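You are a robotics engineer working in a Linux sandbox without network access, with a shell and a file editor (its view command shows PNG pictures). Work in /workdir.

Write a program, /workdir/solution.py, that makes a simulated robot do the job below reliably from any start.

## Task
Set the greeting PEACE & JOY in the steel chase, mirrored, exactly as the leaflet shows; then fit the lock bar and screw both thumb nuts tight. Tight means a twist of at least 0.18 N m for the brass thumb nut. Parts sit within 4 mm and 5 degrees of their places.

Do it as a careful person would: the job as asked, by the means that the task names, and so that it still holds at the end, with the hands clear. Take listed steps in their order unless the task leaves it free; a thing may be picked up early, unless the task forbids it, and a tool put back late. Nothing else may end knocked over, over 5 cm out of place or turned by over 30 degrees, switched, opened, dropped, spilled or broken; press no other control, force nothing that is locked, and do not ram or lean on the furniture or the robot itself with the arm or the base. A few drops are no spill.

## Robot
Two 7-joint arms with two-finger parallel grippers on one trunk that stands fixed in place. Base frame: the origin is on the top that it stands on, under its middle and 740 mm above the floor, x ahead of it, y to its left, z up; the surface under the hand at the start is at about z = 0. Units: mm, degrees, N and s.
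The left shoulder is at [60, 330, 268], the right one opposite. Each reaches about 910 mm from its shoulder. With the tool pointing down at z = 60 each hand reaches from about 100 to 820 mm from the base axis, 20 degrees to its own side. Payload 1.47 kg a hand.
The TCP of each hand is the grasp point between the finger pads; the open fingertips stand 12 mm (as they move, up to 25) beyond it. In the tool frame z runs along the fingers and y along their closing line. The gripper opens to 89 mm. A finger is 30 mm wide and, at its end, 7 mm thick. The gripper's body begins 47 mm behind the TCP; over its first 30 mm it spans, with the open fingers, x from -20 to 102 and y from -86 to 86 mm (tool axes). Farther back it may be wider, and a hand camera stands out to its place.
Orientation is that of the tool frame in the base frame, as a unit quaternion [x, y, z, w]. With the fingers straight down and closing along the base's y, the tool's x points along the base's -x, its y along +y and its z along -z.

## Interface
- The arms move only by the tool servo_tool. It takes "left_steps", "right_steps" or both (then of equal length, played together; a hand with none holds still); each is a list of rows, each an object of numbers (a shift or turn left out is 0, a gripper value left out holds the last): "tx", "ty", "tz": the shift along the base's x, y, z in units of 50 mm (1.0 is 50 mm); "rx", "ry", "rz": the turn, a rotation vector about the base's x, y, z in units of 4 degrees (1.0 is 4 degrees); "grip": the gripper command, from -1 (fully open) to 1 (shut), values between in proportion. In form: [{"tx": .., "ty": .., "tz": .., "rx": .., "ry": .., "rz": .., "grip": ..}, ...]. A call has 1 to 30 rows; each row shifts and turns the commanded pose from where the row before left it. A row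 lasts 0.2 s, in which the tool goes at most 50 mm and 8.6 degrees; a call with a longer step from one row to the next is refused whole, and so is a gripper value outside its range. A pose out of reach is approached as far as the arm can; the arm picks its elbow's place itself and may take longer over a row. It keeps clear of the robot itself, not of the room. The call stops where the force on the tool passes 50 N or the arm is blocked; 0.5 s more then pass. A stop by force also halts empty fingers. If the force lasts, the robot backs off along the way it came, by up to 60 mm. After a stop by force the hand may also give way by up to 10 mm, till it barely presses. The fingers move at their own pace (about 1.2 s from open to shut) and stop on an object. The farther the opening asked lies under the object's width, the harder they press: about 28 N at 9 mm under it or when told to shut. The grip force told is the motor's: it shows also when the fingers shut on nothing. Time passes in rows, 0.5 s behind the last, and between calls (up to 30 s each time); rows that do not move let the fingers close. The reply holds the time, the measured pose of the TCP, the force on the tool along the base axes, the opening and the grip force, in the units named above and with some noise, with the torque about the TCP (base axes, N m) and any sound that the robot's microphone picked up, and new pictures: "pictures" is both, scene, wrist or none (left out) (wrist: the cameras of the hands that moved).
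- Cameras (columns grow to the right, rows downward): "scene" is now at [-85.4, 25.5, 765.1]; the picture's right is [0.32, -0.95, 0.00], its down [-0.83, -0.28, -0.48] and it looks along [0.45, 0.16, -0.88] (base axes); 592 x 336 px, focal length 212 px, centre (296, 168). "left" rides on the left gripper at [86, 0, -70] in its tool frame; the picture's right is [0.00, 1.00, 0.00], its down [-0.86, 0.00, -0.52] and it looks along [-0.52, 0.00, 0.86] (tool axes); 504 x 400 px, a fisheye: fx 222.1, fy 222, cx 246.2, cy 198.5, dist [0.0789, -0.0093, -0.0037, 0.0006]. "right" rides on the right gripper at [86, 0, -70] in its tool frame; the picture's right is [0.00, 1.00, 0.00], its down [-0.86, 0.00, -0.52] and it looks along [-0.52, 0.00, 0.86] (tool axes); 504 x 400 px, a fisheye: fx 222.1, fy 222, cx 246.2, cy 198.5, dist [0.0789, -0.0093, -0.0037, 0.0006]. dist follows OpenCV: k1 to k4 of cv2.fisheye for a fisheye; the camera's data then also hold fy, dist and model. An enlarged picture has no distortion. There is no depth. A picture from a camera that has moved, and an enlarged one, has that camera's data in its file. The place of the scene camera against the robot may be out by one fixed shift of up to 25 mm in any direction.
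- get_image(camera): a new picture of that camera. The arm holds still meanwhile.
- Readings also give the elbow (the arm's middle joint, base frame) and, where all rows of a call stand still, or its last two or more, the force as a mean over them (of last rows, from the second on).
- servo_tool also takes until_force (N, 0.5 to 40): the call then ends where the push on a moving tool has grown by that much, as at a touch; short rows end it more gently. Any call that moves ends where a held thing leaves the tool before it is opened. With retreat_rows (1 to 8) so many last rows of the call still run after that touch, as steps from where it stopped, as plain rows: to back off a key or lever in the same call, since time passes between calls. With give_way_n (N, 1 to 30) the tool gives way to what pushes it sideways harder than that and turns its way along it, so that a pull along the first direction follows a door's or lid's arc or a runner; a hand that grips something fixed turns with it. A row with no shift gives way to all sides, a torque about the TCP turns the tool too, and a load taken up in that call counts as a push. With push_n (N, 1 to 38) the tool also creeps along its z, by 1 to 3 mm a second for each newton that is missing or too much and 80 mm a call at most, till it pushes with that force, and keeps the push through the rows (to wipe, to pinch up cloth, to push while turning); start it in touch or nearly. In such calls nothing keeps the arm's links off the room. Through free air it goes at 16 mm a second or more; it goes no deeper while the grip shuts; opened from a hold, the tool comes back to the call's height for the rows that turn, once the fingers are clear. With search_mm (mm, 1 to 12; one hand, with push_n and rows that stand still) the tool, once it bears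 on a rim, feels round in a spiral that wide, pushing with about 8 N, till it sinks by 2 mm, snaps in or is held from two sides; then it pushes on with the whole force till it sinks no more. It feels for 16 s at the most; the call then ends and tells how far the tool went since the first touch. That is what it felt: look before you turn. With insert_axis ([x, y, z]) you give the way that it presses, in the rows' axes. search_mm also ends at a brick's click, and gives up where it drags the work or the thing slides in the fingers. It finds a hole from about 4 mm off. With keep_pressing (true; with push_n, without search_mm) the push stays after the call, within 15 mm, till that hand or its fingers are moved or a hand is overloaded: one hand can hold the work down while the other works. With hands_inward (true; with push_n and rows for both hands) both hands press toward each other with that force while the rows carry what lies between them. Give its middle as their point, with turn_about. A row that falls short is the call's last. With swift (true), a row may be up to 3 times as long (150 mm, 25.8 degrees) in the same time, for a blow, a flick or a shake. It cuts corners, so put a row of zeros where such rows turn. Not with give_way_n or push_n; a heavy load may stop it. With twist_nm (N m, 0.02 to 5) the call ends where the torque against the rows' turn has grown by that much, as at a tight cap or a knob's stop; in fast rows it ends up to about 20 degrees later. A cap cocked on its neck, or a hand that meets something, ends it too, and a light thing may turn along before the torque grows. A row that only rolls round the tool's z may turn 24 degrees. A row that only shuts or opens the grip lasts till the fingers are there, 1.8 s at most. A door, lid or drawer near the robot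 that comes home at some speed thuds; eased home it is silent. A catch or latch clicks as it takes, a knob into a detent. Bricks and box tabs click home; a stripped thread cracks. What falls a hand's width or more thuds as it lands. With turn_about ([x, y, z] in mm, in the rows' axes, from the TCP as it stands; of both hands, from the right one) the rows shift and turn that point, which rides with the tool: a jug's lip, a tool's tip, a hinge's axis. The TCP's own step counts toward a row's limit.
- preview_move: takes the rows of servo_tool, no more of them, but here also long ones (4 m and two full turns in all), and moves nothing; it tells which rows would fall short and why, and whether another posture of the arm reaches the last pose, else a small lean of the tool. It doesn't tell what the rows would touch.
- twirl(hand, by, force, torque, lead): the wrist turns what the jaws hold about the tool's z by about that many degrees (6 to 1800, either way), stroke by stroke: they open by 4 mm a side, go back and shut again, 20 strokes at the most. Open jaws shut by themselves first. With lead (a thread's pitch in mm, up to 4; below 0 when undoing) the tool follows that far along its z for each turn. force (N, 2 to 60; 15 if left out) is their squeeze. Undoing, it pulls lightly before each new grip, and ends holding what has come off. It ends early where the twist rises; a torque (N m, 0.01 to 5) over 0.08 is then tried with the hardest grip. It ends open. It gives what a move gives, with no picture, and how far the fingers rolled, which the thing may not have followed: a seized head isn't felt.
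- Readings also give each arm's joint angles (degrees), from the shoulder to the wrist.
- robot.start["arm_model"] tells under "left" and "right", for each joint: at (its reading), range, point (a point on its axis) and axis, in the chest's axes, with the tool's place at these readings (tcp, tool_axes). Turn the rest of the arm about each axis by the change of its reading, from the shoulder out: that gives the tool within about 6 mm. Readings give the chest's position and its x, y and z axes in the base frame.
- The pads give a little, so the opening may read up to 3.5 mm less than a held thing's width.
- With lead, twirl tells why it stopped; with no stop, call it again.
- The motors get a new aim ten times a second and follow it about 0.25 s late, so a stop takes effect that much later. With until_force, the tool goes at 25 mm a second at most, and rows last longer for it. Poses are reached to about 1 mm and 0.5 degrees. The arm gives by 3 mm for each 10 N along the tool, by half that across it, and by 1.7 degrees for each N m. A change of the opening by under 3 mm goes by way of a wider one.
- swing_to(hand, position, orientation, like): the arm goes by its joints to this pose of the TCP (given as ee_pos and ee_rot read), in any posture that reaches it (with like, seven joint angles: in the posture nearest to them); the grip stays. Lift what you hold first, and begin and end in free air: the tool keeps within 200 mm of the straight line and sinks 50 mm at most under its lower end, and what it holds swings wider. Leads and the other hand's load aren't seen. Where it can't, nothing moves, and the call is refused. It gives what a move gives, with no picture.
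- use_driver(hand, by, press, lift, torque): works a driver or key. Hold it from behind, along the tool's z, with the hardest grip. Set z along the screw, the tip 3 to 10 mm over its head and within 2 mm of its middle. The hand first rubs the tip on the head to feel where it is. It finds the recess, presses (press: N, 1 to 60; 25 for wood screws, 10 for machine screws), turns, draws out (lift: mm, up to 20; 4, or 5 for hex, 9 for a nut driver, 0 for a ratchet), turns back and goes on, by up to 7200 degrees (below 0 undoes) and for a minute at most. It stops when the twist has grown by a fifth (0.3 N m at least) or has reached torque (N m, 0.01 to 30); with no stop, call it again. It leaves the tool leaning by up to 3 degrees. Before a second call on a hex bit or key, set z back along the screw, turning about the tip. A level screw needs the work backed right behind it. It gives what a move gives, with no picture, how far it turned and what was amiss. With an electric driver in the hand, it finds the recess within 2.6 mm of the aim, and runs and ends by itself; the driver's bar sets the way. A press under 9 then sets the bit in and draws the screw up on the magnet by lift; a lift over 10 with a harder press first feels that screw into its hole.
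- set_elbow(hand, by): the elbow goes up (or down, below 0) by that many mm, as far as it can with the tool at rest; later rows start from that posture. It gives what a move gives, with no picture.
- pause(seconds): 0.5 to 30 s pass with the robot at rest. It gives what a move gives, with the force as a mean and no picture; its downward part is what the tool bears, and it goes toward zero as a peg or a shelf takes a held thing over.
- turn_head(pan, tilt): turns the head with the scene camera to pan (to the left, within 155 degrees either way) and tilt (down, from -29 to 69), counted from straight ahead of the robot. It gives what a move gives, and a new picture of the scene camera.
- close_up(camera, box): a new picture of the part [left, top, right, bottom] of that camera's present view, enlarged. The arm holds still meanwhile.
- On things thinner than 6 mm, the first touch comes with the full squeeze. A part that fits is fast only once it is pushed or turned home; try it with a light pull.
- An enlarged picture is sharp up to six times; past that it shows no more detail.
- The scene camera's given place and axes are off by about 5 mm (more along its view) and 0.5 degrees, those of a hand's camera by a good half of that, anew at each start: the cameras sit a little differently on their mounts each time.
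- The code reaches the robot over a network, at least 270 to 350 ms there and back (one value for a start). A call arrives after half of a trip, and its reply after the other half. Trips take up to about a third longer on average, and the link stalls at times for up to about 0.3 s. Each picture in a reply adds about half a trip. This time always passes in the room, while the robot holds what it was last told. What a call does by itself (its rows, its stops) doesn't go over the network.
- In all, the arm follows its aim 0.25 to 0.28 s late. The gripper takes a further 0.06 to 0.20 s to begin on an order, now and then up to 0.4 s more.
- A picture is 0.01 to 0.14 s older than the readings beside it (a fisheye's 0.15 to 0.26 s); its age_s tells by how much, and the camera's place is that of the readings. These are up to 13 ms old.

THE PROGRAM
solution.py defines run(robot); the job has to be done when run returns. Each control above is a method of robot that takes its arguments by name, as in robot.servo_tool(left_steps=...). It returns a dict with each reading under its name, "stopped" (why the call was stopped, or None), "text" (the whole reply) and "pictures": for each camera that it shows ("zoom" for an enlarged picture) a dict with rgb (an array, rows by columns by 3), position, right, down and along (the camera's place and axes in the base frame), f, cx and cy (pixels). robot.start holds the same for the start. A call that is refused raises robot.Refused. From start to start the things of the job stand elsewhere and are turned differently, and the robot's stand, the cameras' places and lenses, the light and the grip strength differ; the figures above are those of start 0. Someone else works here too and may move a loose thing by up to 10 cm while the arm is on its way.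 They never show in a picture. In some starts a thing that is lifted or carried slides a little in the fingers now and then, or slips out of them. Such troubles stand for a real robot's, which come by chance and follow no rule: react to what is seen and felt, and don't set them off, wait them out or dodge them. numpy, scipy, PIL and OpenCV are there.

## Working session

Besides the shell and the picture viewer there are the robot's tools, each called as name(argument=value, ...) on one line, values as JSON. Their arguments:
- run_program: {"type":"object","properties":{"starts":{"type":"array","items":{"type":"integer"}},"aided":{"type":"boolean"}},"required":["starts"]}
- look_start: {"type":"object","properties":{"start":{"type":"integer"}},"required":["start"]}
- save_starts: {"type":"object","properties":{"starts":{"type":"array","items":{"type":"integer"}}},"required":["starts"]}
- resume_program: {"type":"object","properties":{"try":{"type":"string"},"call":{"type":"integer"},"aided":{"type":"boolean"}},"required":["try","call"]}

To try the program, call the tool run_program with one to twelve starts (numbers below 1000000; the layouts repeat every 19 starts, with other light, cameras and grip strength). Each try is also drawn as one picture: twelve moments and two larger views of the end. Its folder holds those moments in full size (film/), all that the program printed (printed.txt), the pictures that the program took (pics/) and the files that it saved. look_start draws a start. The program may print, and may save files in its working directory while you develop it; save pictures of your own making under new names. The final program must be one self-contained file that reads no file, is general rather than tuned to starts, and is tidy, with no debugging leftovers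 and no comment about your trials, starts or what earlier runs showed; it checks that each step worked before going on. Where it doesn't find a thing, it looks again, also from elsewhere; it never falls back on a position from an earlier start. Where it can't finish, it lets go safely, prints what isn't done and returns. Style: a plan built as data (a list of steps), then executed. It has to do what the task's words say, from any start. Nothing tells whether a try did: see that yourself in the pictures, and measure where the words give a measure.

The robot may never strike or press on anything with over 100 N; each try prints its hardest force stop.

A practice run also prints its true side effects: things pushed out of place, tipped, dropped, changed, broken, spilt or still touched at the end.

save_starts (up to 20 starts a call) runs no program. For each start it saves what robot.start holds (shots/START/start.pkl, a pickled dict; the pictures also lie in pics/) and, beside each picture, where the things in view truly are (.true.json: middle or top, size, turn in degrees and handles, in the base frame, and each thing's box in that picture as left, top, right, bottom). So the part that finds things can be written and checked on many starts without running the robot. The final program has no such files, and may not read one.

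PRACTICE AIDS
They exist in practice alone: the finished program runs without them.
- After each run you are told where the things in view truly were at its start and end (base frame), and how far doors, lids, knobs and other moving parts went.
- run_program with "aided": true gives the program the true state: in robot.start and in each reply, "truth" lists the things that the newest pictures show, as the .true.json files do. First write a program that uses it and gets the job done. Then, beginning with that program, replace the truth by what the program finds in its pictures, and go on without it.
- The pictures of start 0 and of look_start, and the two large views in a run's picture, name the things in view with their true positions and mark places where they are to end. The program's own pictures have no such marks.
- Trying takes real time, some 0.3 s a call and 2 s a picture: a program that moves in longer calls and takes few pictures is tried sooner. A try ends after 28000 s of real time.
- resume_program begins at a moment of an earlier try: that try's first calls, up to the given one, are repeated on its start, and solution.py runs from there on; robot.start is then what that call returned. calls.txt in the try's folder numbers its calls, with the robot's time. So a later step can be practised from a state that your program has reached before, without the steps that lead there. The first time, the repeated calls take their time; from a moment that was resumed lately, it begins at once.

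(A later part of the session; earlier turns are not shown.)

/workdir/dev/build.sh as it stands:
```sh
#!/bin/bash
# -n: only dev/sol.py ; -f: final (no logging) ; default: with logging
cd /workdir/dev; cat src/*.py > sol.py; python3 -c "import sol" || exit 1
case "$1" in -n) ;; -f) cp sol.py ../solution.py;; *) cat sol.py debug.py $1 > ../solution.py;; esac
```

run_program(starts=[61,76,77,80,84,88,90,93], aided=true)

```text
start 61: the program ran to its end; ended at 1347 s after 831 calls; force stops 0; side effects: none; picture: runs/043_start61/film.png
truly, at the start (base frame, mm): steel type chase middle [252.0, 167.0, 16.0], turned -84.0 degrees; red star type middle [183.0, -87.0, 12.0], turned -84.0 degrees; letter e type middle [76.0, 219.0, 12.0], turned -112.0 degrees; letter c type middle [426.0, 17.0, 12.0], turned -97.0 degrees; letter a type middle [354.0, 401.0, 12.0], turned -90.0 degrees; letter e type middle [241.0, -82.0, 12.0], turned -89.0 degrees; letter p type middle [284.0, 341.0, 12.0], turned -101.0 degrees; red star type middle [425.0, 404.0, 12.0], turned -59.0 degrees; grey spacer middle [359.0, 334.0, 10.0], turned -84.0 degrees; green tree type middle [360.0, -78.0, 12.0], turned -61.0 degrees; letter y type middle [177.0, 393.0, 12.0], turned -84.0 degrees; letter o type middle [82.0, 88.0, 12.0], turned -73.0 degrees; letter j type middle [272.0, 455.0, 12.0], turned -51.0 degrees; ampersand type middle [283.0, -21.0, 12.0], turned -65.0 degrees; grey spacer middle [364.0, -3.0, 10.0], turned -110.0 degrees; alloy lock bar middle [422.0, 284.0, 6.0], turned 2.0 degrees
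truly, at the end (base frame, mm): steel type chase middle [252.0, 167.0, 16.0], turned -84.0 degrees; red star type middle [287.0, 100.0, 20.0], turned -84.0 degrees; letter e type middle [282.0, 151.0, 20.0], turned -84.0 degrees; letter c type middle [276.0, 209.0, 20.0], turned -84.0 degrees; letter a type middle [279.0, 179.0, 20.0], turned -84.0 degrees; letter e type middle [273.0, 233.0, 20.0], turned -84.0 degrees; letter p type middle [284.0, 128.0, 20.0], turned -84.0 degrees; red star type middle [270.0, 260.0, 20.0], turned -84.0 degrees; grey spacer middle [231.0, 92.0, 18.0], turned -84.0 degrees; green tree type middle [216.0, 230.0, 20.0], turned -84.0 degrees; letter y type middle [219.0, 203.0, 20.0], turned -84.0 degrees; letter o type middle [222.0, 173.0, 20.0], turned -84.0 degrees; letter j type middle [225.0, 149.0, 20.0], turned -84.0 degrees; ampersand type middle [228.0, 122.0, 20.0], turned -84.0 degrees; grey spacer middle [214.0, 256.0, 18.0], turned -84.0 degrees; alloy lock bar middle [262.0, 66.0, 14.0], turned -84.0 degrees
#831 Done: the greeting is set and locked.

start 76: the program ran to its end; ended at 1690 s after 1036 calls; force stops 0; side effects: none; picture: runs/043_start76/film.png
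truly, at the start (base frame, mm): steel type chase middle [274.0, 219.0, 16.0], turned -103.0 degrees; red star type middle [145.0, -51.0, 12.0], turned -89.0 degrees; letter e type middle [201.0, 441.0, 12.0], turned -65.0 degrees; letter c type middle [443.0, 72.0, 12.0], turned -87.0 degrees; letter a type middle [345.0, 487.0, 12.0], turned -87.0 degrees; letter e type middle [266.0, -80.0, 12.0], turned -91.0 degrees; letter p type middle [279.0, 410.0, 12.0], turned -136.0 degrees; red star type middle [539.0, 364.0, 12.0], turned -92.0 degrees; grey spacer middle [364.0, 398.0, 10.0], turned -91.0 degrees; green tree type middle [358.0, -60.0, 12.0], turned -52.0 degrees; letter y type middle [145.0, 384.0, 12.0], turned -84.0 degrees; letter o type middle [172.0, 24.0, 12.0], turned -65.0 degrees; letter j type middle [267.0, 462.0, 12.0], turned -82.0 degrees; ampersand type middle [282.0, 40.0, 12.0], turned -96.0 degrees; grey spacer middle [339.0, 19.0, 10.0], turned -76.0 degrees; alloy lock bar middle [423.0, 318.0, 6.0], turned 7.0 degrees
truly, at the end (base frame, mm): steel type chase middle [273.0, 219.0, 16.0], turned -103.0 degrees; red star type middle [286.0, 144.0, 20.0], turned -103.0 degrees; letter e type middle [297.0, 194.0, 20.0], turned -103.0 degrees; letter c type middle [309.0, 251.0, 20.0], turned -103.0 degrees; letter a type middle [303.0, 222.0, 20.0], turned -103.0 degrees; letter e type middle [315.0, 275.0, 20.0], turned -103.0 degrees; letter p type middle [292.0, 171.0, 20.0], turned -103.0 degrees; red star type middle [321.0, 300.0, 20.0], turned -103.0 degrees; grey spacer middle [266.0, 315.0, 18.0], turned -103.0 degrees; green tree type middle [260.0, 290.0, 20.0], turned -103.0 degrees; letter y type middle [254.0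, 264.0, 20.0], turned -103.0 degrees; letter o type middle [248.0, 235.0, 20.0], turned -103.0 degrees; letter j type middle [242.0, 210.0, 20.0], turned -103.0 degrees; ampersand type middle [236.0, 184.0, 20.0], turned -102.0 degrees; grey spacer middle [230.0, 155.0, 18.0], turned -103.0 degrees; alloy lock bar middle [252.0, 120.0, 14.0], turned -102.0 degrees
#1036 Done: the greeting is set and locked.

start 77: the program ran to its end; ended at 1440 s after 831 calls; force stops 0; side effects: none; picture: runs/043_start77/film.png
truly, at the start (base frame, mm): steel type chase middle [243.0, 274.0, 16.0], turned -69.0 degrees; red star type middle [202.0, 12.0, 12.0], turned -110.0 degrees; letter e type middle [159.0, 448.0, 12.0], turned -87.0 degrees; letter c type middle [442.0, 42.0, 12.0], turned -75.0 degrees; letter a type middle [343.0, 559.0, 12.0], turned -107.0 degrees; letter e type middle [404.0, 104.0, 12.0], turned -117.0 degrees; letter p type middle [290.0, 452.0, 12.0], turned -75.0 degrees; red star type middle [359.0, 452.0, 12.0], turned -93.0 degrees; grey spacer middle [423.0, 451.0, 10.0], turned -61.0 degrees; green tree type middle [362.0, 45.0, 12.0], turned -82.0 degrees; letter y type middle [266.0, 561.0, 12.0], turned -86.0 degrees; letter o type middle [162.0, 99.0, 12.0], turned -103.0 degrees; letter j type middle [174.0, 514.0, 12.0], turned -80.0 degrees; ampersand type middle [274.0, 66.0, 12.0], turned -84.0 degrees; grey spacer middle [343.0, 100.0, 10.0], turned -64.0 degrees; alloy lock bar middle [390.0, 344.0, 6.0], turned 11.0 degrees
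truly, at the end (base frame, mm): steel type chase middle [242.0, 274.0, 16.0], turned -69.0 degrees; red star type middle [237.0, 369.0, 20.0], turned -69.0 degrees; letter e type middle [275.0, 267.0, 20.0], turned -69.0 degrees; letter c type middle [255.0, 321.0, 20.0], turned -69.0 degrees; letter a type middle [266.0, 293.0, 20.0], turned -69.0 degrees; letter e type middle [246.0, 344.0, 20.0], turned -69.0 degrees; letter p type middle [284.0, 245.0, 20.0], turned -69.0 degrees; red star type middle [294.0, 219.0, 20.0], turned -68.0 degrees; grey spacer middle [242.0, 197.0, 18.0], turned -69.0 degrees; green tree type middle [192.0, 326.0, 20.0], turned -69.0 degrees; letter y type middle [202.0, 301.0, 20.0], turned -69.0 degrees; letter o type middle [212.0, 273.0, 20.0], turned -69.0 degrees; letter j type middle [221.0, 250.0, 20.0], turned -69.0 degrees; ampersand type middle [231.0, 225.0, 20.0], turned -69.0 degrees; grey spacer middle [183.0, 350.0, 18.0], turned -69.0 degrees; alloy lock bar middle [279.0, 180.0, 14.0], turned -69.0 degrees
#831 Done: the greeting is set and locked.

start 80: the program ran to its end; ended at 1922 s after 1235 calls; force stops 0; side effects: none; picture: runs/043_start80/film.png
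truly, at the start (base frame, mm): steel type chase middle [252.0, 167.0, 16.0], turned -84.0 degrees; red star type middle [183.0, -87.0, 12.0], turned -84.0 degrees; letter e type middle [76.0, 219.0, 12.0], turned -112.0 degrees; letter c type middle [426.0, 17.0, 12.0], turned -97.0 degrees; letter a type middle [354.0, 402.0, 12.0], turned -90.0 degrees; letter e type middle [241.0, -82.0, 12.0], turned -89.0 degrees; letter p type middle [284.0, 341.0, 12.0], turned -101.0 degrees; red star type middle [425.0, 405.0, 12.0], turned -59.0 degrees; grey spacer middle [359.0, 334.0, 10.0], turned -84.0 degrees; green tree type middle [360.0, -78.0, 12.0], turned -61.0 degrees; letter y type middle [177.0, 393.0, 12.0], turned -84.0 degrees; letter o type middle [82.0, 88.0, 12.0], turned -73.0 degrees; letter j type middle [271.0, 455.0, 12.0], turned -51.0 degrees; ampersand type middle [283.0, -21.0, 12.0], turned -65.0 degrees; grey spacer middle [364.0, -2.0, 10.0], turned -110.0 degrees; alloy lock bar middle [422.0, 284.0, 6.0], turned 2.0 degrees
truly, at the end (base frame, mm): steel type chase middle [252.0, 167.0, 16.0], turned -84.0 degrees; red star type middle [288.0, 100.0, 20.0], turned -84.0 degrees; letter e type middle [282.0, 152.0, 20.0], turned -84.0 degrees; letter c type middle [276.0, 209.0, 20.0], turned -84.0 degrees; letter a type middle [279.0, 179.0, 20.0], turned -84.0 degrees; letter e type middle [273.0, 233.0, 20.0], turned -84.0 degrees; letter p type middle [284.0, 128.0, 20.0], turned -84.0 degrees; red star type middle [270.0, 260.0, 20.0], turned -84.0 degrees; grey spacer middle [231.0, 92.0, 18.0], turned -84.0 degrees; green tree type middle [216.0, 230.0, 20.0], turned -84.0 degrees; letter y type middle [219.0, 203.0, 20.0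], turned -84.0 degrees; letter o type middle [223.0, 174.0, 20.0], turned -84.0 degrees; letter j type middle [225.0, 149.0, 20.0], turned -84.0 degrees; ampersand type middle [227.0, 122.0, 20.0], turned -84.0 degrees; grey spacer middle [213.0, 256.0, 18.0], turned -84.0 degrees; alloy lock bar middle [262.0, 66.0, 14.0], turned -84.0 degrees
#1235 Done: the greeting is set and locked.

start 84: the program ran to its end; ended at 1404 s after 836 calls; force stops 0; side effects: none; picture: runs/043_start84/film.png
truly, at the start (base frame, mm): steel type chase middle [266.0, 273.0, 16.0], turned -92.0 degrees; red star type middle [194.0, -15.0, 12.0], turned -110.0 degrees; letter e type middle [225.0, 479.0, 12.0], turned -59.0 degrees; letter c type middle [410.0, 79.0, 12.0], turned -104.0 degrees; letter a type middle [352.0, 520.0, 12.0], turned -47.0 degrees; letter e type middle [294.0, -24.0, 12.0], turned -126.0 degrees; letter p type middle [288.0, 462.0, 12.0], turned -75.0 degrees; red star type middle [437.0, 533.0, 12.0], turned -86.0 degrees; grey spacer middle [375.0, 457.0, 10.0], turned -64.0 degrees; green tree type middle [444.0, 7.0, 12.0], turned -105.0 degrees; letter y type middle [124.0, 493.0, 12.0], turned -86.0 degrees; letter o type middle [148.0, 92.0, 12.0], turned -119.0 degrees; letter j type middle [204.0, 535.0, 12.0], turned -98.0 degrees; ampersand type middle [277.0, 97.0, 12.0], turned -97.0 degrees; grey spacer middle [337.0, 89.0, 10.0], turned -93.0 degrees; alloy lock bar middle [410.0, 352.0, 6.0], turned -14.0 degrees
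truly, at the end (base frame, mm): steel type chase middle [265.0, 273.0, 16.0], turned -92.0 degrees; red star type middle [297.0, 362.0, 20.0], turned -92.0 degrees; letter e type middle [293.0, 253.0, 20.0], turned -92.0 degrees; letter c type middle [295.0, 311.0, 20.0], turned -92.0 degrees; letter a type middle [294.0, 281.0, 20.0], turned -92.0 degrees; letter e type middle [296.0, 336.0, 20.0], turned -92.0 degrees; letter p type middle [292.0, 229.0, 20.0], turned -93.0 degrees; red star type middle [291.0, 202.0, 20.0], turned -92.0 degrees; grey spacer middle [234.0, 202.0, 18.0], turned -93.0 degrees; green tree type middle [240.0, 341.0, 20.0], turned -92.0 degrees; letter y type middle [239.0, 314.0, 20.0], turned -92.0 degrees; letter o type middle [238.0, 284.0, 20.0], turned -92.0 degrees; letter j type middle [236.0, 259.0, 20.0], turned -92.0 degrees; ampersand type middle [235.0, 232.0, 20.0], turned -92.0 degrees; grey spacer middle [241.0, 366.0, 18.0], turned -92.0 degrees; alloy lock bar middle [262.0, 172.0, 14.0], turned -92.0 degrees
#836 Done: the greeting is set and locked.

start 88: the program ran to its end; ended at 1611 s after 993 calls; force stops 0; side effects: none; picture: runs/043_start88/film.png
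truly, at the start (base frame, mm): steel type chase middle [239.0, 259.0, 16.0], turned -100.0 degrees; red star type middle [209.0, 9.0, 12.0], turned -112.0 degrees; letter e type middle [289.0, 426.0, 12.0], turned -98.0 degrees; letter c type middle [409.0, 21.0, 12.0], turned -89.0 degrees; letter a type middle [264.0, 566.0, 12.0], turned -104.0 degrees; letter e type middle [351.0, -20.0, 12.0], turned -73.0 degrees; letter p type middle [281.0, 470.0, 12.0], turned -90.0 degrees; red star type middle [465.0, 430.0, 12.0], turned -90.0 degrees; grey spacer middle [347.0, 457.0, 10.0], turned -96.0 degrees; green tree type middle [284.0, -39.0, 12.0], turned -54.0 degrees; letter y type middle [187.0, 548.0, 12.0], turned -105.0 degrees; letter o type middle [283.0, 87.0, 12.0], turned -79.0 degrees; letter j type middle [195.0, 473.0, 12.0], turned -88.0 degrees; ampersand type middle [345.0, 72.0, 12.0], turned -73.0 degrees; grey spacer middle [388.0, 148.0, 10.0], turned -89.0 degrees; alloy lock bar middle [456.0, 319.0, 6.0], turned -12.0 degrees
truly, at the end (base frame, mm): steel type chase middle [239.0, 259.0, 16.0], turned -100.0 degrees; red star type middle [283.0, 343.0, 20.0], turned -100.0 degrees; letter e type middle [264.0, 236.0, 20.0], turned -100.0 degrees; letter c type middle [274.0, 292.0, 20.0], turned -100.0 degrees; letter a type middle [269.0, 263.0, 20.0], turned -100.0 degrees; letter e type middle [278.0, 317.0, 20.0], turned -100.0 degrees; letter p type middle [260.0, 212.0, 20.0], turned -100.0 degrees; red star type middle [255.0, 185.0, 20.0], turned -100.0 degrees; grey spacer middle [199.0, 193.0, 18.0], turned -100.0 degrees; green tree type middle [223.0, 329.0, 20.0], turned -100.0 degrees; letter y type middle [218.0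, 303.0, 20.0], turned -100.0 degrees; letter o type middle [213.0, 273.0, 20.0], turned -100.0 degrees; letter j type middle [209.0, 249.0, 20.0], turned -100.0 degrees; ampersand type middle [204.0, 222.0, 20.0], turned -100.0 degrees; grey spacer middle [227.0, 355.0, 18.0], turned -100.0 degrees; alloy lock bar middle [222.0, 159.0, 14.0], turned -100.0 degrees
#993 Done: the greeting is set and locked.

start 90: the program ran to its end; ended at 1796 s after 1138 calls; force stops 0; side effects: none; picture: runs/043_start90/film.png
truly, at the start (base frame, mm): steel type chase middle [241.0, 231.0, 16.0], turned -87.0 degrees; red star type middle [187.0, 61.0, 12.0], turned -81.0 degrees; letter e type middle [196.0, 394.0, 12.0], turned -92.0 degrees; letter c type middle [417.0, 53.0, 12.0], turned -121.0 degrees; letter a type middle [343.0, 411.0, 12.0], turned -101.0 degrees; letter e type middle [264.0, -19.0, 12.0], turned -92.0 degrees; letter p type middle [272.0, 407.0, 12.0], turned -93.0 degrees; red star type middle [497.0, 415.0, 12.0], turned -108.0 degrees; grey spacer middle [422.0, 364.0, 10.0], turned -92.0 degrees; green tree type middle [400.0, -15.0, 12.0], turned -63.0 degrees; letter y type middle [218.0, 449.0, 12.0], turned -87.0 degrees; letter o type middle [115.0, 66.0, 12.0], turned -114.0 degrees; letter j type middle [245.0, 495.0, 12.0], turned -73.0 degrees; ampersand type middle [283.0, 30.0, 12.0], turned -80.0 degrees; grey spacer middle [341.0, 43.0, 10.0], turned -78.0 degrees; alloy lock bar middle [347.0, 276.0, 6.0], turned 5.0 degrees
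truly, at the end (base frame, mm): steel type chase middle [241.0, 231.0, 16.0], turned -87.0 degrees; red star type middle [264.0, 322.0, 20.0], turned -87.0 degrees; letter e type middle [270.0, 214.0, 20.0], turned -87.0 degrees; letter c type middle [267.0, 271.0, 20.0], turned -87.0 degrees; letter a type middle [268.0, 241.0, 20.0], turned -87.0 degrees; letter e type middle [266.0, 296.0, 20.0], turned -87.0 degrees; letter p type middle [272.0, 190.0, 20.0], turned -86.0 degrees; red star type middle [273.0, 162.0, 20.0], turned -87.0 degrees; grey spacer middle [208.0, 322.0, 18.0], turned -87.0 degrees; green tree type middle [209.0, 296.0, 20.0], turned -87.0 degrees; letter y type middle [210.0, 269.0, 20.0], turned -87.0 degrees; letter o type middle [212.0, 239.0, 20.0], turned -87.0 degrees; letter j type middle [214.0, 214.0, 20.0], turned -87.0 degrees; ampersand type middle [214.0, 187.0, 20.0], turned -87.0 degrees; grey spacer middle [216.0, 157.0, 18.0], turned -87.0 degrees; alloy lock bar middle [246.0, 130.0, 14.0], turned -87.0 degrees
#1138 Done: the greeting is set and locked.

start 93: the program ran to its end; ended at 1602 s after 977 calls; force stops 0; side effects: none; picture: runs/043_start93/film.png
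truly, at the start (base frame, mm): steel type chase middle [288.0, 255.0, 16.0], turned -83.0 degrees; red star type middle [139.0, 4.0, 12.0], turned -113.0 degrees; letter e type middle [148.0, 463.0, 12.0], turned -106.0 degrees; letter c type middle [462.0, 73.0, 12.0], turned -83.0 degrees; letter a type middle [361.0, 541.0, 12.0], turned -89.0 degrees; letter e type middle [324.0, -28.0, 12.0], turned -102.0 degrees; letter p type middle [271.0, 446.0, 12.0], turned -109.0 degrees; red star type middle [422.0, 563.0, 12.0], turned -56.0 degrees; grey spacer middle [388.0, 454.0, 10.0], turned -114.0 degrees; green tree type middle [386.0, -21.0, 12.0], turned -56.0 degrees; letter y type middle [129.0, 400.0, 12.0], turned -98.0 degrees; letter o type middle [131.0, 206.0, 12.0], turned -134.0 degrees; letter j type middle [297.0, 519.0, 12.0], turned -90.0 degrees; ampersand type middle [287.0, 71.0, 12.0], turned -94.0 degrees; grey spacer middle [350.0, 92.0, 10.0], turned -81.0 degrees; alloy lock bar middle [417.0, 317.0, 6.0], turned -15.0 degrees
truly, at the end (base frame, mm): steel type chase middle [288.0, 255.0, 16.0], turned -83.0 degrees; red star type middle [306.0, 347.0, 20.0], turned -83.0 degrees; letter e type middle [318.0, 239.0, 20.0], turned -83.0 degrees; letter c type middle [312.0, 297.0, 20.0], turned -83.0 degrees; letter a type middle [315.0, 267.0, 20.0], turned -83.0 degrees; letter e type middle [309.0, 321.0, 20.0], turned -83.0 degrees; letter p type middle [321.0, 216.0, 20.0], turned -83.0 degrees; red star type middle [325.0, 188.0, 20.0], turned -83.0 degrees; grey spacer middle [268.0, 180.0, 18.0], turned -84.0 degrees; green tree type middle [252.0, 318.0, 20.0], turned -83.0 degrees; letter y type middle [255.0, 290.0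, 20.0], turned -83.0 degrees; letter o type middle [259.0, 261.0, 20.0], turned -83.0 degrees; letter j type middle [261.0, 236.0, 20.0], turned -83.0 degrees; ampersand type middle [264.0, 210.0, 20.0], turned -83.0 degrees; grey spacer middle [249.0, 343.0, 18.0], turned -83.0 degrees; alloy lock bar middle [299.0, 154.0, 14.0], turned -83.0 degrees
#977 Done: the greeting is set and locked.
```

```bash
cd /workdir/dev && grep -c "INJECTED" ../runs/043_*/out.txt; grep -h PRINT ../runs/043_*/out.txt | sed 's/.*: //; s/the [^ ]* /the X /' | sort | uniq -c | sort -rn | head -20; ./build.sh -f && cp ../solution.py final_v5.py && rm -rf src_v5 && cp -r src src_v5 && awk 'length>100{print FILENAME": "FNR}' ../solution.py; python3 -m pyflakes ../solution.py 2>&1 | head; grep -nE "open\(|pickle|truth|_log|imwrite|TODO" ../solution.py; wc -l ../solution.py
```

```text
../runs/043_start61/out.txt:4
../runs/043_start76/out.txt:7
../runs/043_start77/out.txt:5
../runs/043_start80/out.txt:4
../runs/043_start84/out.txt:3
../runs/043_start88/out.txt:1
../runs/043_start90/out.txt:5
../runs/043_start93/out.txt:4
     38 the X slipped out of the fingers
      8 the X is set and locked.
      5 the X is not where it should be
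      1 the X met something beside the tree
      1 the X is not squarely between the fingers
      1 the X has slid too far in the fingers
      1 out of reach
python3.13: No module named pyflakes
2205 ../solution.py
```

run_program(starts=[138,139,140,141,142,143,144,145,146])

```text
start 138: the program ran to its end; ended at 1207 s after 672 calls; force stops 0; side effects: none; picture: runs/044_start138/film.png
truly, at the start (base frame, mm): steel type chase middle [304.0, 307.0, 16.0], turned -85.0 degrees; red star type middle [195.0, 67.0, 12.0], turned -135.0 degrees; letter e type middle [161.0, 376.0, 12.0], turned -118.0 degrees; letter c type middle [407.0, 117.0, 12.0], turned -96.0 degrees; letter a type middle [347.0, 547.0, 12.0], turned -79.0 degrees; letter e type middle [262.0, 22.0, 12.0], turned -66.0 degrees; letter p type middle [278.0, 499.0, 12.0], turned -115.0 degrees; red star type middle [310.0, 646.0, 12.0], turned -69.0 degrees; grey spacer middle [343.0, 483.0, 10.0], turned -104.0 degrees; green tree type middle [385.0, 62.0, 12.0], turned -68.0 degrees; letter y type middle [104.0, 454.0, 12.0], turned -121.0 degrees; letter o type middle [82.0, 197.0, 12.0], turned -101.0 degrees; letter j type middle [268.0, 583.0, 12.0], turned -62.0 degrees; ampersand type middle [284.0, 127.0, 12.0], turned -83.0 degrees; grey spacer middle [351.0, 119.0, 10.0], turned -78.0 degrees; alloy lock bar middle [416.0, 448.0, 6.0], turned -7.0 degrees
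truly, at the end (base frame, mm): steel type chase middle [303.0, 307.0, 16.0], turned -85.0 degrees; red star type middle [337.0, 239.0, 20.0], turned -86.0 degrees; letter e type middle [333.0, 291.0, 20.0], turned -85.0 degrees; letter c type middle [328.0, 348.0, 20.0], turned -85.0 degrees; letter a type middle [331.0, 318.0, 20.0], turned -85.0 degrees; letter e type middle [326.0, 373.0, 20.0], turned -85.0 degrees; letter p type middle [335.0, 267.0, 20.0], turned -85.0 degrees; red star type middle [324.0, 399.0, 20.0], turned -85.0 degrees; grey spacer middle [281.0, 233.0, 18.0], turned -85.0 degrees; green tree type middle [269.0, 371.0, 20.0], turned -85.0 degrees; letter y type middle [271.0, 344.0, 20.0], turned -85.0 degrees; letter o type middle [274.0, 314.0, 20.0], turned -85.0 degrees; letter j type middle [276.0, 289.0, 20.0], turned -85.0 degrees; ampersand type middle [278.0, 263.0, 20.0], turned -85.0 degrees; grey spacer middle [267.0, 396.0, 18.0], turned -85.0 degrees; alloy lock bar middle [312.0, 206.0, 14.0], turned -85.0 degrees
Done: the greeting is set and locked.

start 139: the program ran to its end; ended at 1351 s after 739 calls; force stops 0; side effects: none; picture: runs/044_start139/film.png
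truly, at the start (base frame, mm): steel type chase middle [294.0, 261.0, 16.0], turned -92.0 degrees; red star type middle [227.0, -9.0, 12.0], turned -77.0 degrees; letter e type middle [222.0, 473.0, 12.0], turned -104.0 degrees; letter c type middle [448.0, 90.0, 12.0], turned -103.0 degrees; letter a type middle [330.0, 565.0, 12.0], turned -51.0 degrees; letter e type middle [168.0, -2.0, 12.0], turned -114.0 degrees; letter p type middle [292.0, 439.0, 12.0], turned -120.0 degrees; red star type middle [353.0, 492.0, 12.0], turned -124.0 degrees; grey spacer middle [418.0, 446.0, 10.0], turned -61.0 degrees; green tree type middle [388.0, -21.0, 12.0], turned -71.0 degrees; letter y type middle [133.0, 400.0, 12.0], turned -132.0 degrees; letter o type middle [115.0, 138.0, 12.0], turned -67.0 degrees; letter j type middle [212.0, 526.0, 12.0], turned -91.0 degrees; ampersand type middle [270.0, 96.0, 12.0], turned -92.0 degrees; grey spacer middle [361.0, 81.0, 10.0], turned -86.0 degrees; alloy lock bar middle [398.0, 336.0, 6.0], turned 3.0 degrees
truly, at the end (base frame, mm): steel type chase middle [294.0, 261.0, 16.0], turned -92.0 degrees; red star type middle [324.0, 350.0, 20.0], turned -92.0 degrees; letter e type middle [321.0, 241.0, 20.0], turned -92.0 degrees; letter c type middle [323.0, 299.0, 20.0], turned -92.0 degrees; letter a type middle [323.0, 269.0, 20.0], turned -92.0 degrees; letter e type middle [324.0, 324.0, 20.0], turned -92.0 degrees; letter p type middle [321.0, 217.0, 20.0], turned -92.0 degrees; red star type middle [320.0, 190.0, 20.0], turned -92.0 degrees; grey spacer middle [268.0, 354.0, 18.0], turned -92.0 degrees; green tree type middle [267.0, 328.0, 20.0], turned -92.0 degrees; letter y type middle [267.0, 301.0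, 20.0], turned -92.0 degrees; letter o type middle [265.0, 271.0, 20.0], turned -92.0 degrees; letter j type middle [265.0, 246.0, 20.0], turned -92.0 degrees; ampersand type middle [264.0, 220.0, 20.0], turned -92.0 degrees; grey spacer middle [263.0, 189.0, 18.0], turned -92.0 degrees; alloy lock bar middle [291.0, 159.0, 14.0], turned -92.0 degrees
set O as block 4 of line 2: the O slipped out of the fingers
set & as block 6 of line 2: the & is not where it should be
Done: the greeting is set and locked.

start 140: the program ran to its end; ended at 1208 s after 673 calls; force stops 0; side effects: none; picture: runs/044_start140/film.png
truly, at the start (base frame, mm): steel type chase middle [288.0, 285.0, 16.0], turned -89.0 degrees; red star type middle [186.0, 67.0, 12.0], turned -105.0 degrees; letter e type middle [200.0, 453.0, 12.0], turned -103.0 degrees; letter c type middle [422.0, 87.0, 12.0], turned -64.0 degrees; letter a type middle [329.0, 561.0, 12.0], turned -76.0 degrees; letter e type middle [343.0, 23.0, 12.0], turned -79.0 degrees; letter p type middle [287.0, 461.0, 12.0], turned -83.0 degrees; red star type middle [417.0, 553.0, 12.0], turned -77.0 degrees; grey spacer middle [386.0, 448.0, 10.0], turned -108.0 degrees; green tree type middle [404.0, 11.0, 12.0], turned -74.0 degrees; letter y type middle [193.0, 542.0, 12.0], turned -59.0 degrees; letter o type middle [142.0, 174.0, 12.0], turned -77.0 degrees; letter j type middle [253.0, 550.0, 12.0], turned -67.0 degrees; ampersand type middle [278.0, 89.0, 12.0], turned -104.0 degrees; grey spacer middle [347.0, 77.0, 10.0], turned -89.0 degrees; alloy lock bar middle [416.0, 297.0, 6.0], turned -4.0 degrees
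truly, at the end (base frame, mm): steel type chase middle [287.0, 285.0, 16.0], turned -90.0 degrees; red star type middle [316.0, 215.0, 20.0], turned -90.0 degrees; letter e type middle [316.0, 267.0, 20.0], turned -90.0 degrees; letter c type middle [316.0, 324.0, 20.0], turned -90.0 degrees; letter a type middle [315.0, 294.0, 20.0], turned -90.0 degrees; letter e type middle [315.0, 349.0, 20.0], turned -90.0 degrees; letter p type middle [316.0, 243.0, 20.0], turned -90.0 degrees; red star type middle [315.0, 375.0, 20.0], turned -90.0 degrees; grey spacer middle [259.0, 213.0, 18.0], turned -90.0 degrees; green tree type middle [258.0, 352.0, 20.0], turned -90.0 degrees; letter y type middle [259.0, 324.0, 20.0], turned -90.0 degrees; letter o type middle [259.0, 295.0, 20.0], turned -90.0 degrees; letter j type middle [259.0, 270.0, 20.0], turned -90.0 degrees; ampersand type middle [259.0, 243.0, 20.0], turned -90.0 degrees; grey spacer middle [258.0, 377.0, 18.0], turned -90.0 degrees; alloy lock bar middle [288.0, 183.0, 14.0], turned -90.0 degrees
set E as block 2 of line 1: the E is not where it should be
Done: the greeting is set and locked.

start 141: the program ran to its end; ended at 1222 s after 694 calls; force stops 0; side effects: none; picture: runs/044_start141/film.png
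truly, at the start (base frame, mm): steel type chase middle [266.0, 273.0, 16.0], turned -92.0 degrees; red star type middle [194.0, -15.0, 12.0], turned -110.0 degrees; letter e type middle [225.0, 479.0, 12.0], turned -59.0 degrees; letter c type middle [410.0, 79.0, 12.0], turned -104.0 degrees; letter a type middle [352.0, 520.0, 12.0], turned -47.0 degrees; letter e type middle [294.0, -24.0, 12.0], turned -126.0 degrees; letter p type middle [288.0, 462.0, 12.0], turned -75.0 degrees; red star type middle [437.0, 533.0, 12.0], turned -86.0 degrees; grey spacer middle [375.0, 457.0, 10.0], turned -64.0 degrees; green tree type middle [444.0, 7.0, 12.0], turned -105.0 degrees; letter y type middle [124.0, 493.0, 12.0], turned -86.0 degrees; letter o type middle [148.0, 92.0, 12.0], turned -119.0 degrees; letter j type middle [204.0, 536.0, 12.0], turned -98.0 degrees; ampersand type middle [277.0, 97.0, 12.0], turned -97.0 degrees; grey spacer middle [337.0, 89.0, 10.0], turned -93.0 degrees; alloy lock bar middle [410.0, 353.0, 6.0], turned -14.0 degrees
truly, at the end (base frame, mm): steel type chase middle [265.0, 273.0, 16.0], turned -92.0 degrees; red star type middle [297.0, 362.0, 20.0], turned -92.0 degrees; letter e type middle [293.0, 253.0, 20.0], turned -92.0 degrees; letter c type middle [295.0, 311.0, 20.0], turned -92.0 degrees; letter a type middle [294.0, 281.0, 20.0], turned -92.0 degrees; letter e type middle [296.0, 335.0, 20.0], turned -92.0 degrees; letter p type middle [292.0, 229.0, 20.0], turned -92.0 degrees; red star type middle [291.0, 202.0, 20.0], turned -93.0 degrees; grey spacer middle [233.0, 202.0, 18.0], turned -92.0 degrees; green tree type middle [240.0, 341.0, 20.0], turned -92.0 degrees; letter y type middle [239.0, 313.0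, 20.0], turned -92.0 degrees; letter o type middle [237.0, 284.0, 20.0], turned -92.0 degrees; letter j type middle [236.0, 259.0, 20.0], turned -92.0 degrees; ampersand type middle [235.0, 232.0, 20.0], turned -92.0 degrees; grey spacer middle [240.0, 366.0, 18.0], turned -92.0 degrees; alloy lock bar middle [261.0, 172.0, 14.0], turned -92.0 degrees
set & as block 6 of line 2: the & is not where it should be
Done: the greeting is set and locked.

start 142: the program ran to its end; ended at 1233 s after 671 calls; force stops 0; side effects: none; picture: runs/044_start142/film.png
truly, at the start (base frame, mm): steel type chase middle [230.0, 274.0, 16.0], turned -67.0 degrees; red star type middle [168.0, 7.0, 12.0], turned -124.0 degrees; letter e type middle [183.0, 462.0, 12.0], turned -120.0 degrees; letter c type middle [441.0, 76.0, 12.0], turned -100.0 degrees; letter a type middle [283.0, 567.0, 12.0], turned -85.0 degrees; letter e type middle [296.0, -6.0, 12.0], turned -62.0 degrees; letter p type middle [282.0, 450.0, 12.0], turned -96.0 degrees; red star type middle [463.0, 543.0, 12.0], turned -62.0 degrees; grey spacer middle [361.0, 459.0, 10.0], turned -72.0 degrees; green tree type middle [425.0, -2.0, 12.0], turned -55.0 degrees; letter y type middle [103.0, 490.0, 12.0], turned -132.0 degrees; letter o type middle [144.0, 91.0, 12.0], turned -85.0 degrees; letter j type middle [379.0, 539.0, 12.0], turned -85.0 degrees; ampersand type middle [279.0, 70.0, 12.0], turned -84.0 degrees; grey spacer middle [353.0, 95.0, 10.0], turned -80.0 degrees; alloy lock bar middle [384.0, 348.0, 6.0], turned 4.0 degrees
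truly, at the end (base frame, mm): steel type chase middle [230.0, 274.0, 16.0], turned -67.0 degrees; red star type middle [221.0, 368.0, 20.0], turned -67.0 degrees; letter e type middle [264.0, 268.0, 20.0], turned -67.0 degrees; letter c type middle [241.0, 321.0, 20.0], turned -67.0 degrees; letter a type middle [253.0, 293.0, 20.0], turned -67.0 degrees; letter e type middle [232.0, 343.0, 20.0], turned -67.0 degrees; letter p type middle [273.0, 246.0, 20.0], turned -67.0 degrees; red star type middle [283.0, 220.0, 20.0], turned -67.0 degrees; grey spacer middle [232.0, 196.0, 18.0], turned -68.0 degrees; green tree type middle [178.0, 324.0, 20.0], turned -67.0 degrees; letter y type middle [188.0, 299.0, 20.0], turned -67.0 degrees; letter o type middle [200.0, 271.0, 20.0], turned -67.0 degrees; letter j type middle [209.0, 249.0, 20.0], turned -67.0 degrees; ampersand type middle [220.0, 224.0, 20.0], turned -67.0 degrees; grey spacer middle [168.0, 348.0, 18.0], turned -67.0 degrees; alloy lock bar middle [269.0, 180.0, 14.0], turned -67.0 degrees
Done: the greeting is set and locked.

start 143: the program ran to its end; ended at 1196 s after 660 calls; force stops 0; side effects: none; picture: runs/044_start143/film.png
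truly, at the start (base frame, mm): steel type chase middle [229.0, 274.0, 16.0], turned -64.0 degrees; red star type middle [205.0, 16.0, 12.0], turned -90.0 degrees; letter e type middle [243.0, 464.0, 12.0], turned -69.0 degrees; letter c type middle [454.0, 94.0, 12.0], turned -83.0 degrees; letter a type middle [260.0, 565.0, 12.0], turned -82.0 degrees; letter e type middle [309.0, 70.0, 12.0], turned -82.0 degrees; letter p type middle [336.0, 461.0, 12.0], turned -105.0 degrees; red star type middle [328.0, 565.0, 12.0], turned -55.0 degrees; grey spacer middle [413.0, 438.0, 10.0], turned -83.0 degrees; green tree type middle [340.0, -16.0, 12.0], turned -78.0 degrees; letter y type middle [144.0, 485.0, 12.0], turned -104.0 degrees; letter o type middle [232.0, 82.0, 12.0], turned -118.0 degrees; letter j type middle [289.0, 514.0, 12.0], turned -88.0 degrees; ampersand type middle [382.0, 215.0, 12.0], turned -100.0 degrees; grey spacer middle [366.0, 85.0, 10.0], turned -83.0 degrees; alloy lock bar middle [377.0, 338.0, 6.0], turned 4.0 degrees
truly, at the end (base frame, mm): steel type chase middle [229.0, 274.0, 16.0], turned -65.0 degrees; red star type middle [216.0, 367.0, 20.0], turned -65.0 degrees; letter e type middle [263.0, 269.0, 20.0], turned -65.0 degrees; letter c type middle [238.0, 321.0, 20.0], turned -65.0 degrees; letter a type middle [251.0, 294.0, 20.0], turned -65.0 degrees; letter e type middle [227.0, 344.0, 20.0], turned -65.0 degrees; letter p type middle [273.0, 248.0, 20.0], turned -65.0 degrees; red star type middle [285.0, 223.0, 20.0], turned -65.0 degrees; grey spacer middle [164.0, 345.0, 18.0], turned -65.0 degrees; green tree type middle [175.0, 322.0, 20.0], turned -65.0 degrees; letter y type middle [186.0, 297.0,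 20.0], turned -65.0 degrees; letter o type middle [199.0, 270.0, 20.0], turned -65.0 degrees; letter j type middle [210.0, 248.0, 20.0], turned -65.0 degrees; ampersand type middle [222.0, 224.0, 20.0], turned -65.0 degrees; grey spacer middle [235.0, 197.0, 18.0], turned -65.0 degrees; alloy lock bar middle [273.0, 183.0, 14.0], turned -64.0 degrees
Done: the greeting is set and locked.

start 144: the program ran to its end; ended at 1196 s after 698 calls; force stops 0; side effects: none; picture: runs/044_start144/film.png
truly, at the start (base frame, mm): steel type chase middle [296.0, 251.0, 16.0], turned -95.0 degrees; red star type middle [222.0, -34.0, 12.0], turned -124.0 degrees; letter e type middle [183.0, 443.0, 12.0], turned -76.0 degrees; letter c type middle [413.0, 45.0, 12.0], turned -83.0 degrees; letter a type middle [353.0, 498.0, 12.0], turned -95.0 degrees; letter e type middle [287.0, -1.0, 12.0], turned -117.0 degrees; letter p type middle [182.0, 393.0, 12.0], turned -99.0 degrees; red star type middle [359.0, 560.0, 12.0], turned -112.0 degrees; grey spacer middle [345.0, 444.0, 10.0], turned -109.0 degrees; green tree type middle [357.0, 8.0, 12.0], turned -79.0 degrees; letter y type middle [227.0, 501.0, 12.0], turned -121.0 degrees; letter o type middle [187.0, 82.0, 12.0], turned -88.0 degrees; letter j type middle [240.0, 555.0, 12.0], turned -97.0 degrees; ampersand type middle [175.0, 156.0, 12.0], turned -96.0 degrees; grey spacer middle [351.0, 65.0, 10.0], turned -81.0 degrees; alloy lock bar middle [432.0, 319.0, 6.0], turned -4.0 degrees
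truly, at the end (base frame, mm): steel type chase middle [296.0, 251.0, 16.0], turned -95.0 degrees; red star type middle [318.0, 179.0, 20.0], turned -95.0 degrees; letter e type middle [322.0, 230.0, 20.0], turned -95.0 degrees; letter c type middle [327.0, 287.0, 20.0], turned -95.0 degrees; letter a type middle [325.0, 257.0, 20.0], turned -95.0 degrees; letter e type middle [329.0, 312.0, 20.0], turned -95.0 degrees; letter p type middle [320.0, 206.0, 20.0], turned -95.0 degrees; red star type middle [332.0, 338.0, 20.0], turned -95.0 degrees; grey spacer middle [261.0, 181.0, 18.0], turned -95.0 degrees; green tree type middle [273.0, 320.0, 20.0], turned -95.0 degrees; letter y type middle [271.0, 292.0, 20.0], turned -95.0 degrees; letter o type middle [269.0, 263.0, 20.0], turned -95.0 degrees; letter j type middle [267.0, 238.0, 20.0], turned -95.0 degrees; ampersand type middle [264.0, 211.0, 20.0], turned -95.0 degrees; grey spacer middle [275.0, 345.0, 18.0], turned -95.0 degrees; alloy lock bar middle [287.0, 149.0, 14.0], turned -94.0 degrees
set tree as block 2 of line 2: the tree is not where it should be
Done: the greeting is set and locked.

start 145: the program ran to its end; ended at 1432 s after 791 calls; force stops 0; side effects: none; picture: runs/044_start145/film.png
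truly, at the start (base frame, mm): steel type chase middle [239.0, 259.0, 16.0], turned -100.0 degrees; red star type middle [209.0, 9.0, 12.0], turned -112.0 degrees; letter e type middle [289.0, 426.0, 12.0], turned -98.0 degrees; letter c type middle [409.0, 21.0, 12.0], turned -89.0 degrees; letter a type middle [263.0, 566.0, 12.0], turned -104.0 degrees; letter e type middle [351.0, -20.0, 12.0], turned -73.0 degrees; letter p type middle [281.0, 471.0, 12.0], turned -90.0 degrees; red star type middle [464.0, 431.0, 12.0], turned -90.0 degrees; grey spacer middle [347.0, 457.0, 10.0], turned -96.0 degrees; green tree type middle [284.0, -39.0, 12.0], turned -54.0 degrees; letter y type middle [187.0, 548.0, 12.0], turned -105.0 degrees; letter o type middle [283.0, 88.0, 12.0], turned -79.0 degrees; letter j type middle [195.0, 473.0, 12.0], turned -88.0 degrees; ampersand type middle [345.0, 72.0, 12.0], turned -73.0 degrees; grey spacer middle [388.0, 148.0, 10.0], turned -89.0 degrees; alloy lock bar middle [456.0, 319.0, 6.0], turned -12.0 degrees
truly, at the end (base frame, mm): steel type chase middle [239.0, 259.0, 16.0], turned -100.0 degrees; red star type middle [282.0, 343.0, 20.0], turned -100.0 degrees; letter e type middle [264.0, 236.0, 20.0], turned -100.0 degrees; letter c type middle [274.0, 293.0, 20.0], turned -100.0 degrees; letter a type middle [268.0, 263.0, 20.0], turned -100.0 degrees; letter e type middle [277.0, 317.0, 20.0], turned -100.0 degrees; letter p type middle [260.0, 213.0, 20.0], turned -100.0 degrees; red star type middle [255.0, 186.0, 20.0], turned -100.0 degrees; grey spacer middle [198.0, 193.0, 18.0], turned -100.0 degrees; green tree type middle [223.0, 330.0, 20.0], turned -100.0 degrees; letter y type middle [218.0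, 303.0, 20.0], turned -100.0 degrees; letter o type middle [213.0, 273.0, 20.0], turned -100.0 degrees; letter j type middle [209.0, 249.0, 20.0], turned -100.0 degrees; ampersand type middle [204.0, 223.0, 20.0], turned -100.0 degrees; grey spacer middle [227.0, 355.0, 18.0], turned -100.0 degrees; alloy lock bar middle [221.0, 159.0, 14.0], turned -100.0 degrees
set star as block 1 of line 1: the star slipped out of the fingers
set C as block 3 of line 1: the C is not where it should be
Done: the greeting is set and locked.

start 146: the program ran to its end; ended at 1332 s after 764 calls; force stops 0; side effects: none; picture: runs/044_start146/film.png
truly, at the start (base frame, mm): steel type chase middle [236.0, 255.0, 16.0], turned -83.0 degrees; red star type middle [152.0, 6.0, 12.0], turned -107.0 degrees; letter e type middle [235.0, 452.0, 12.0], turned -82.0 degrees; letter c type middle [436.0, 60.0, 12.0], turned -116.0 degrees; letter a type middle [361.0, 521.0, 12.0], turned -82.0 degrees; letter e type middle [292.0, -6.0, 12.0], turned -94.0 degrees; letter p type middle [325.0, 431.0, 12.0], turned -79.0 degrees; red star type middle [474.0, 536.0, 12.0], turned -52.0 degrees; grey spacer middle [417.0, 439.0, 10.0], turned -78.0 degrees; green tree type middle [349.0, -26.0, 12.0], turned -93.0 degrees; letter y type middle [107.0, 425.0, 12.0], turned -53.0 degrees; letter o type middle [89.0, 156.0, 12.0], turned -103.0 degrees; letter j type middle [259.0, 498.0, 12.0], turned -119.0 degrees; ampersand type middle [328.0, 76.0, 12.0], turned -82.0 degrees; grey spacer middle [409.0, 159.0, 10.0], turned -62.0 degrees; alloy lock bar middle [398.0, 337.0, 6.0], turned 12.0 degrees
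truly, at the end (base frame, mm): steel type chase middle [236.0, 255.0, 16.0], turned -83.0 degrees; red star type middle [253.0, 348.0, 20.0], turned -83.0 degrees; letter e type middle [266.0, 240.0, 20.0], turned -83.0 degrees; letter c type middle [259.0, 297.0, 20.0], turned -83.0 degrees; letter a type middle [262.0, 268.0, 20.0], turned -83.0 degrees; letter e type middle [256.0, 322.0, 20.0], turned -83.0 degrees; letter p type middle [269.0, 217.0, 20.0], turned -83.0 degrees; red star type middle [273.0, 189.0, 20.0], turned -83.0 degrees; grey spacer middle [216.0, 180.0, 18.0], turned -83.0 degrees; green tree type middle [199.0, 318.0, 20.0], turned -83.0 degrees; letter y type middle [203.0, 291.0, 20.0], turned -83.0 degrees; letter o type middle [206.0, 261.0, 20.0], turned -83.0 degrees; letter j type middle [209.0, 237.0, 20.0], turned -83.0 degrees; ampersand type middle [213.0, 210.0, 20.0], turned -83.0 degrees; grey spacer middle [196.0, 343.0, 18.0], turned -83.0 degrees; alloy lock bar middle [248.0, 155.0, 14.0], turned -83.0 degrees
set P as block 6 of line 1: the P is not where it should be
set tree as block 2 of line 2: the tree does not go in
Done: the greeting is set and locked.
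```

```bash
cd /workdir; grep -B6 -A4 "PRINT.*out of reach" runs/043_*/out.txt | cut -c1-330; sed -n 1,3p runs/044_start146/calls.txt | cut -c1-200; grep -n search_mm runs/044_start146/calls.txt | cut -c1-250
```

```text
runs/043_start93/out.txt-#830 t1109 R grip._servo2 [1] (324.2 42.8 29.1|80.8 59.4 2.4)  w 33.2 F [-0.1, 0.1, 0.7] J3 -19 EY -58  
runs/043_start93/out.txt-#832 t1110 R move._servo2 [3] (330.7 67.6 80.2|80.6 59.3 2.2)  w 33.2 F [-0.2, -0.2, 0.0] J3 -20 EY -58  
runs/043_start93/out.txt-   v833 sees ['nut'] (319.8 24.6 0.0|-101.4 0.0 0.0) d (-0.5 0.7 0.0|0.0 0.0 0.0) a 0.67 
runs/043_start93/out.txt-== have the hands empty and up cpu 92
runs/043_start93/out.txt-#834   preview {'right_steps': 2} right hand would fall short: row 1, 2 (row 1: the arm is stretched; short by 6.0 mm and 0.0 degrees; no clear posture reaches the last pose from here; it does with the tool turned by [29.0, -6.0, -1.0] degrees about the base axes)
runs/043_start93/out.txt-#835 t1112 R move._servo2 [3] (330.9 76.8 85.9|80.6 59.4 2.3)  w 33.2 F [0.3, -0.2, -0.4] J3 -20 EY -59  right hand out of reach, approached as far as the arm can: row 1 (row 1: the arm is stretched; short by 4.0 mm and 0.0 degrees)
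runs/043_start93/out.txt:PRINT have the hands empty and up: the right hand did not arrive: out of reach
runs/043_start93/out.txt-== find the chase and all parts cpu 92
runs/043_start93/out.txt-#836 t1114 R grip._servo2 [1] (330.7 76.6 86.1|80.8 59.5 2.5)  w 49.3 F [0.1, 0.5, 1.3] J3 -20 EY -59  
runs/043_start93/out.txt-#838 t1117 R move._servo2 [8] (319.5 24.6 228.3|80.3 -0.1 -0.2)  w 49.3 F [0.4, -0.2, 1.0] J3 -28 EY -318  
runs/043_start93/out.txt-   v839 read_block ['J'] (317.8 -130.3 0.0|-92.1 0.0 0.0) d (-0.1 -1.5 0.0|-2.1 0.0 0.0) a 0.14 
1 0.2 s preview_move
2 2.4 s servo_tool
3 4.4 s servo_tool
```

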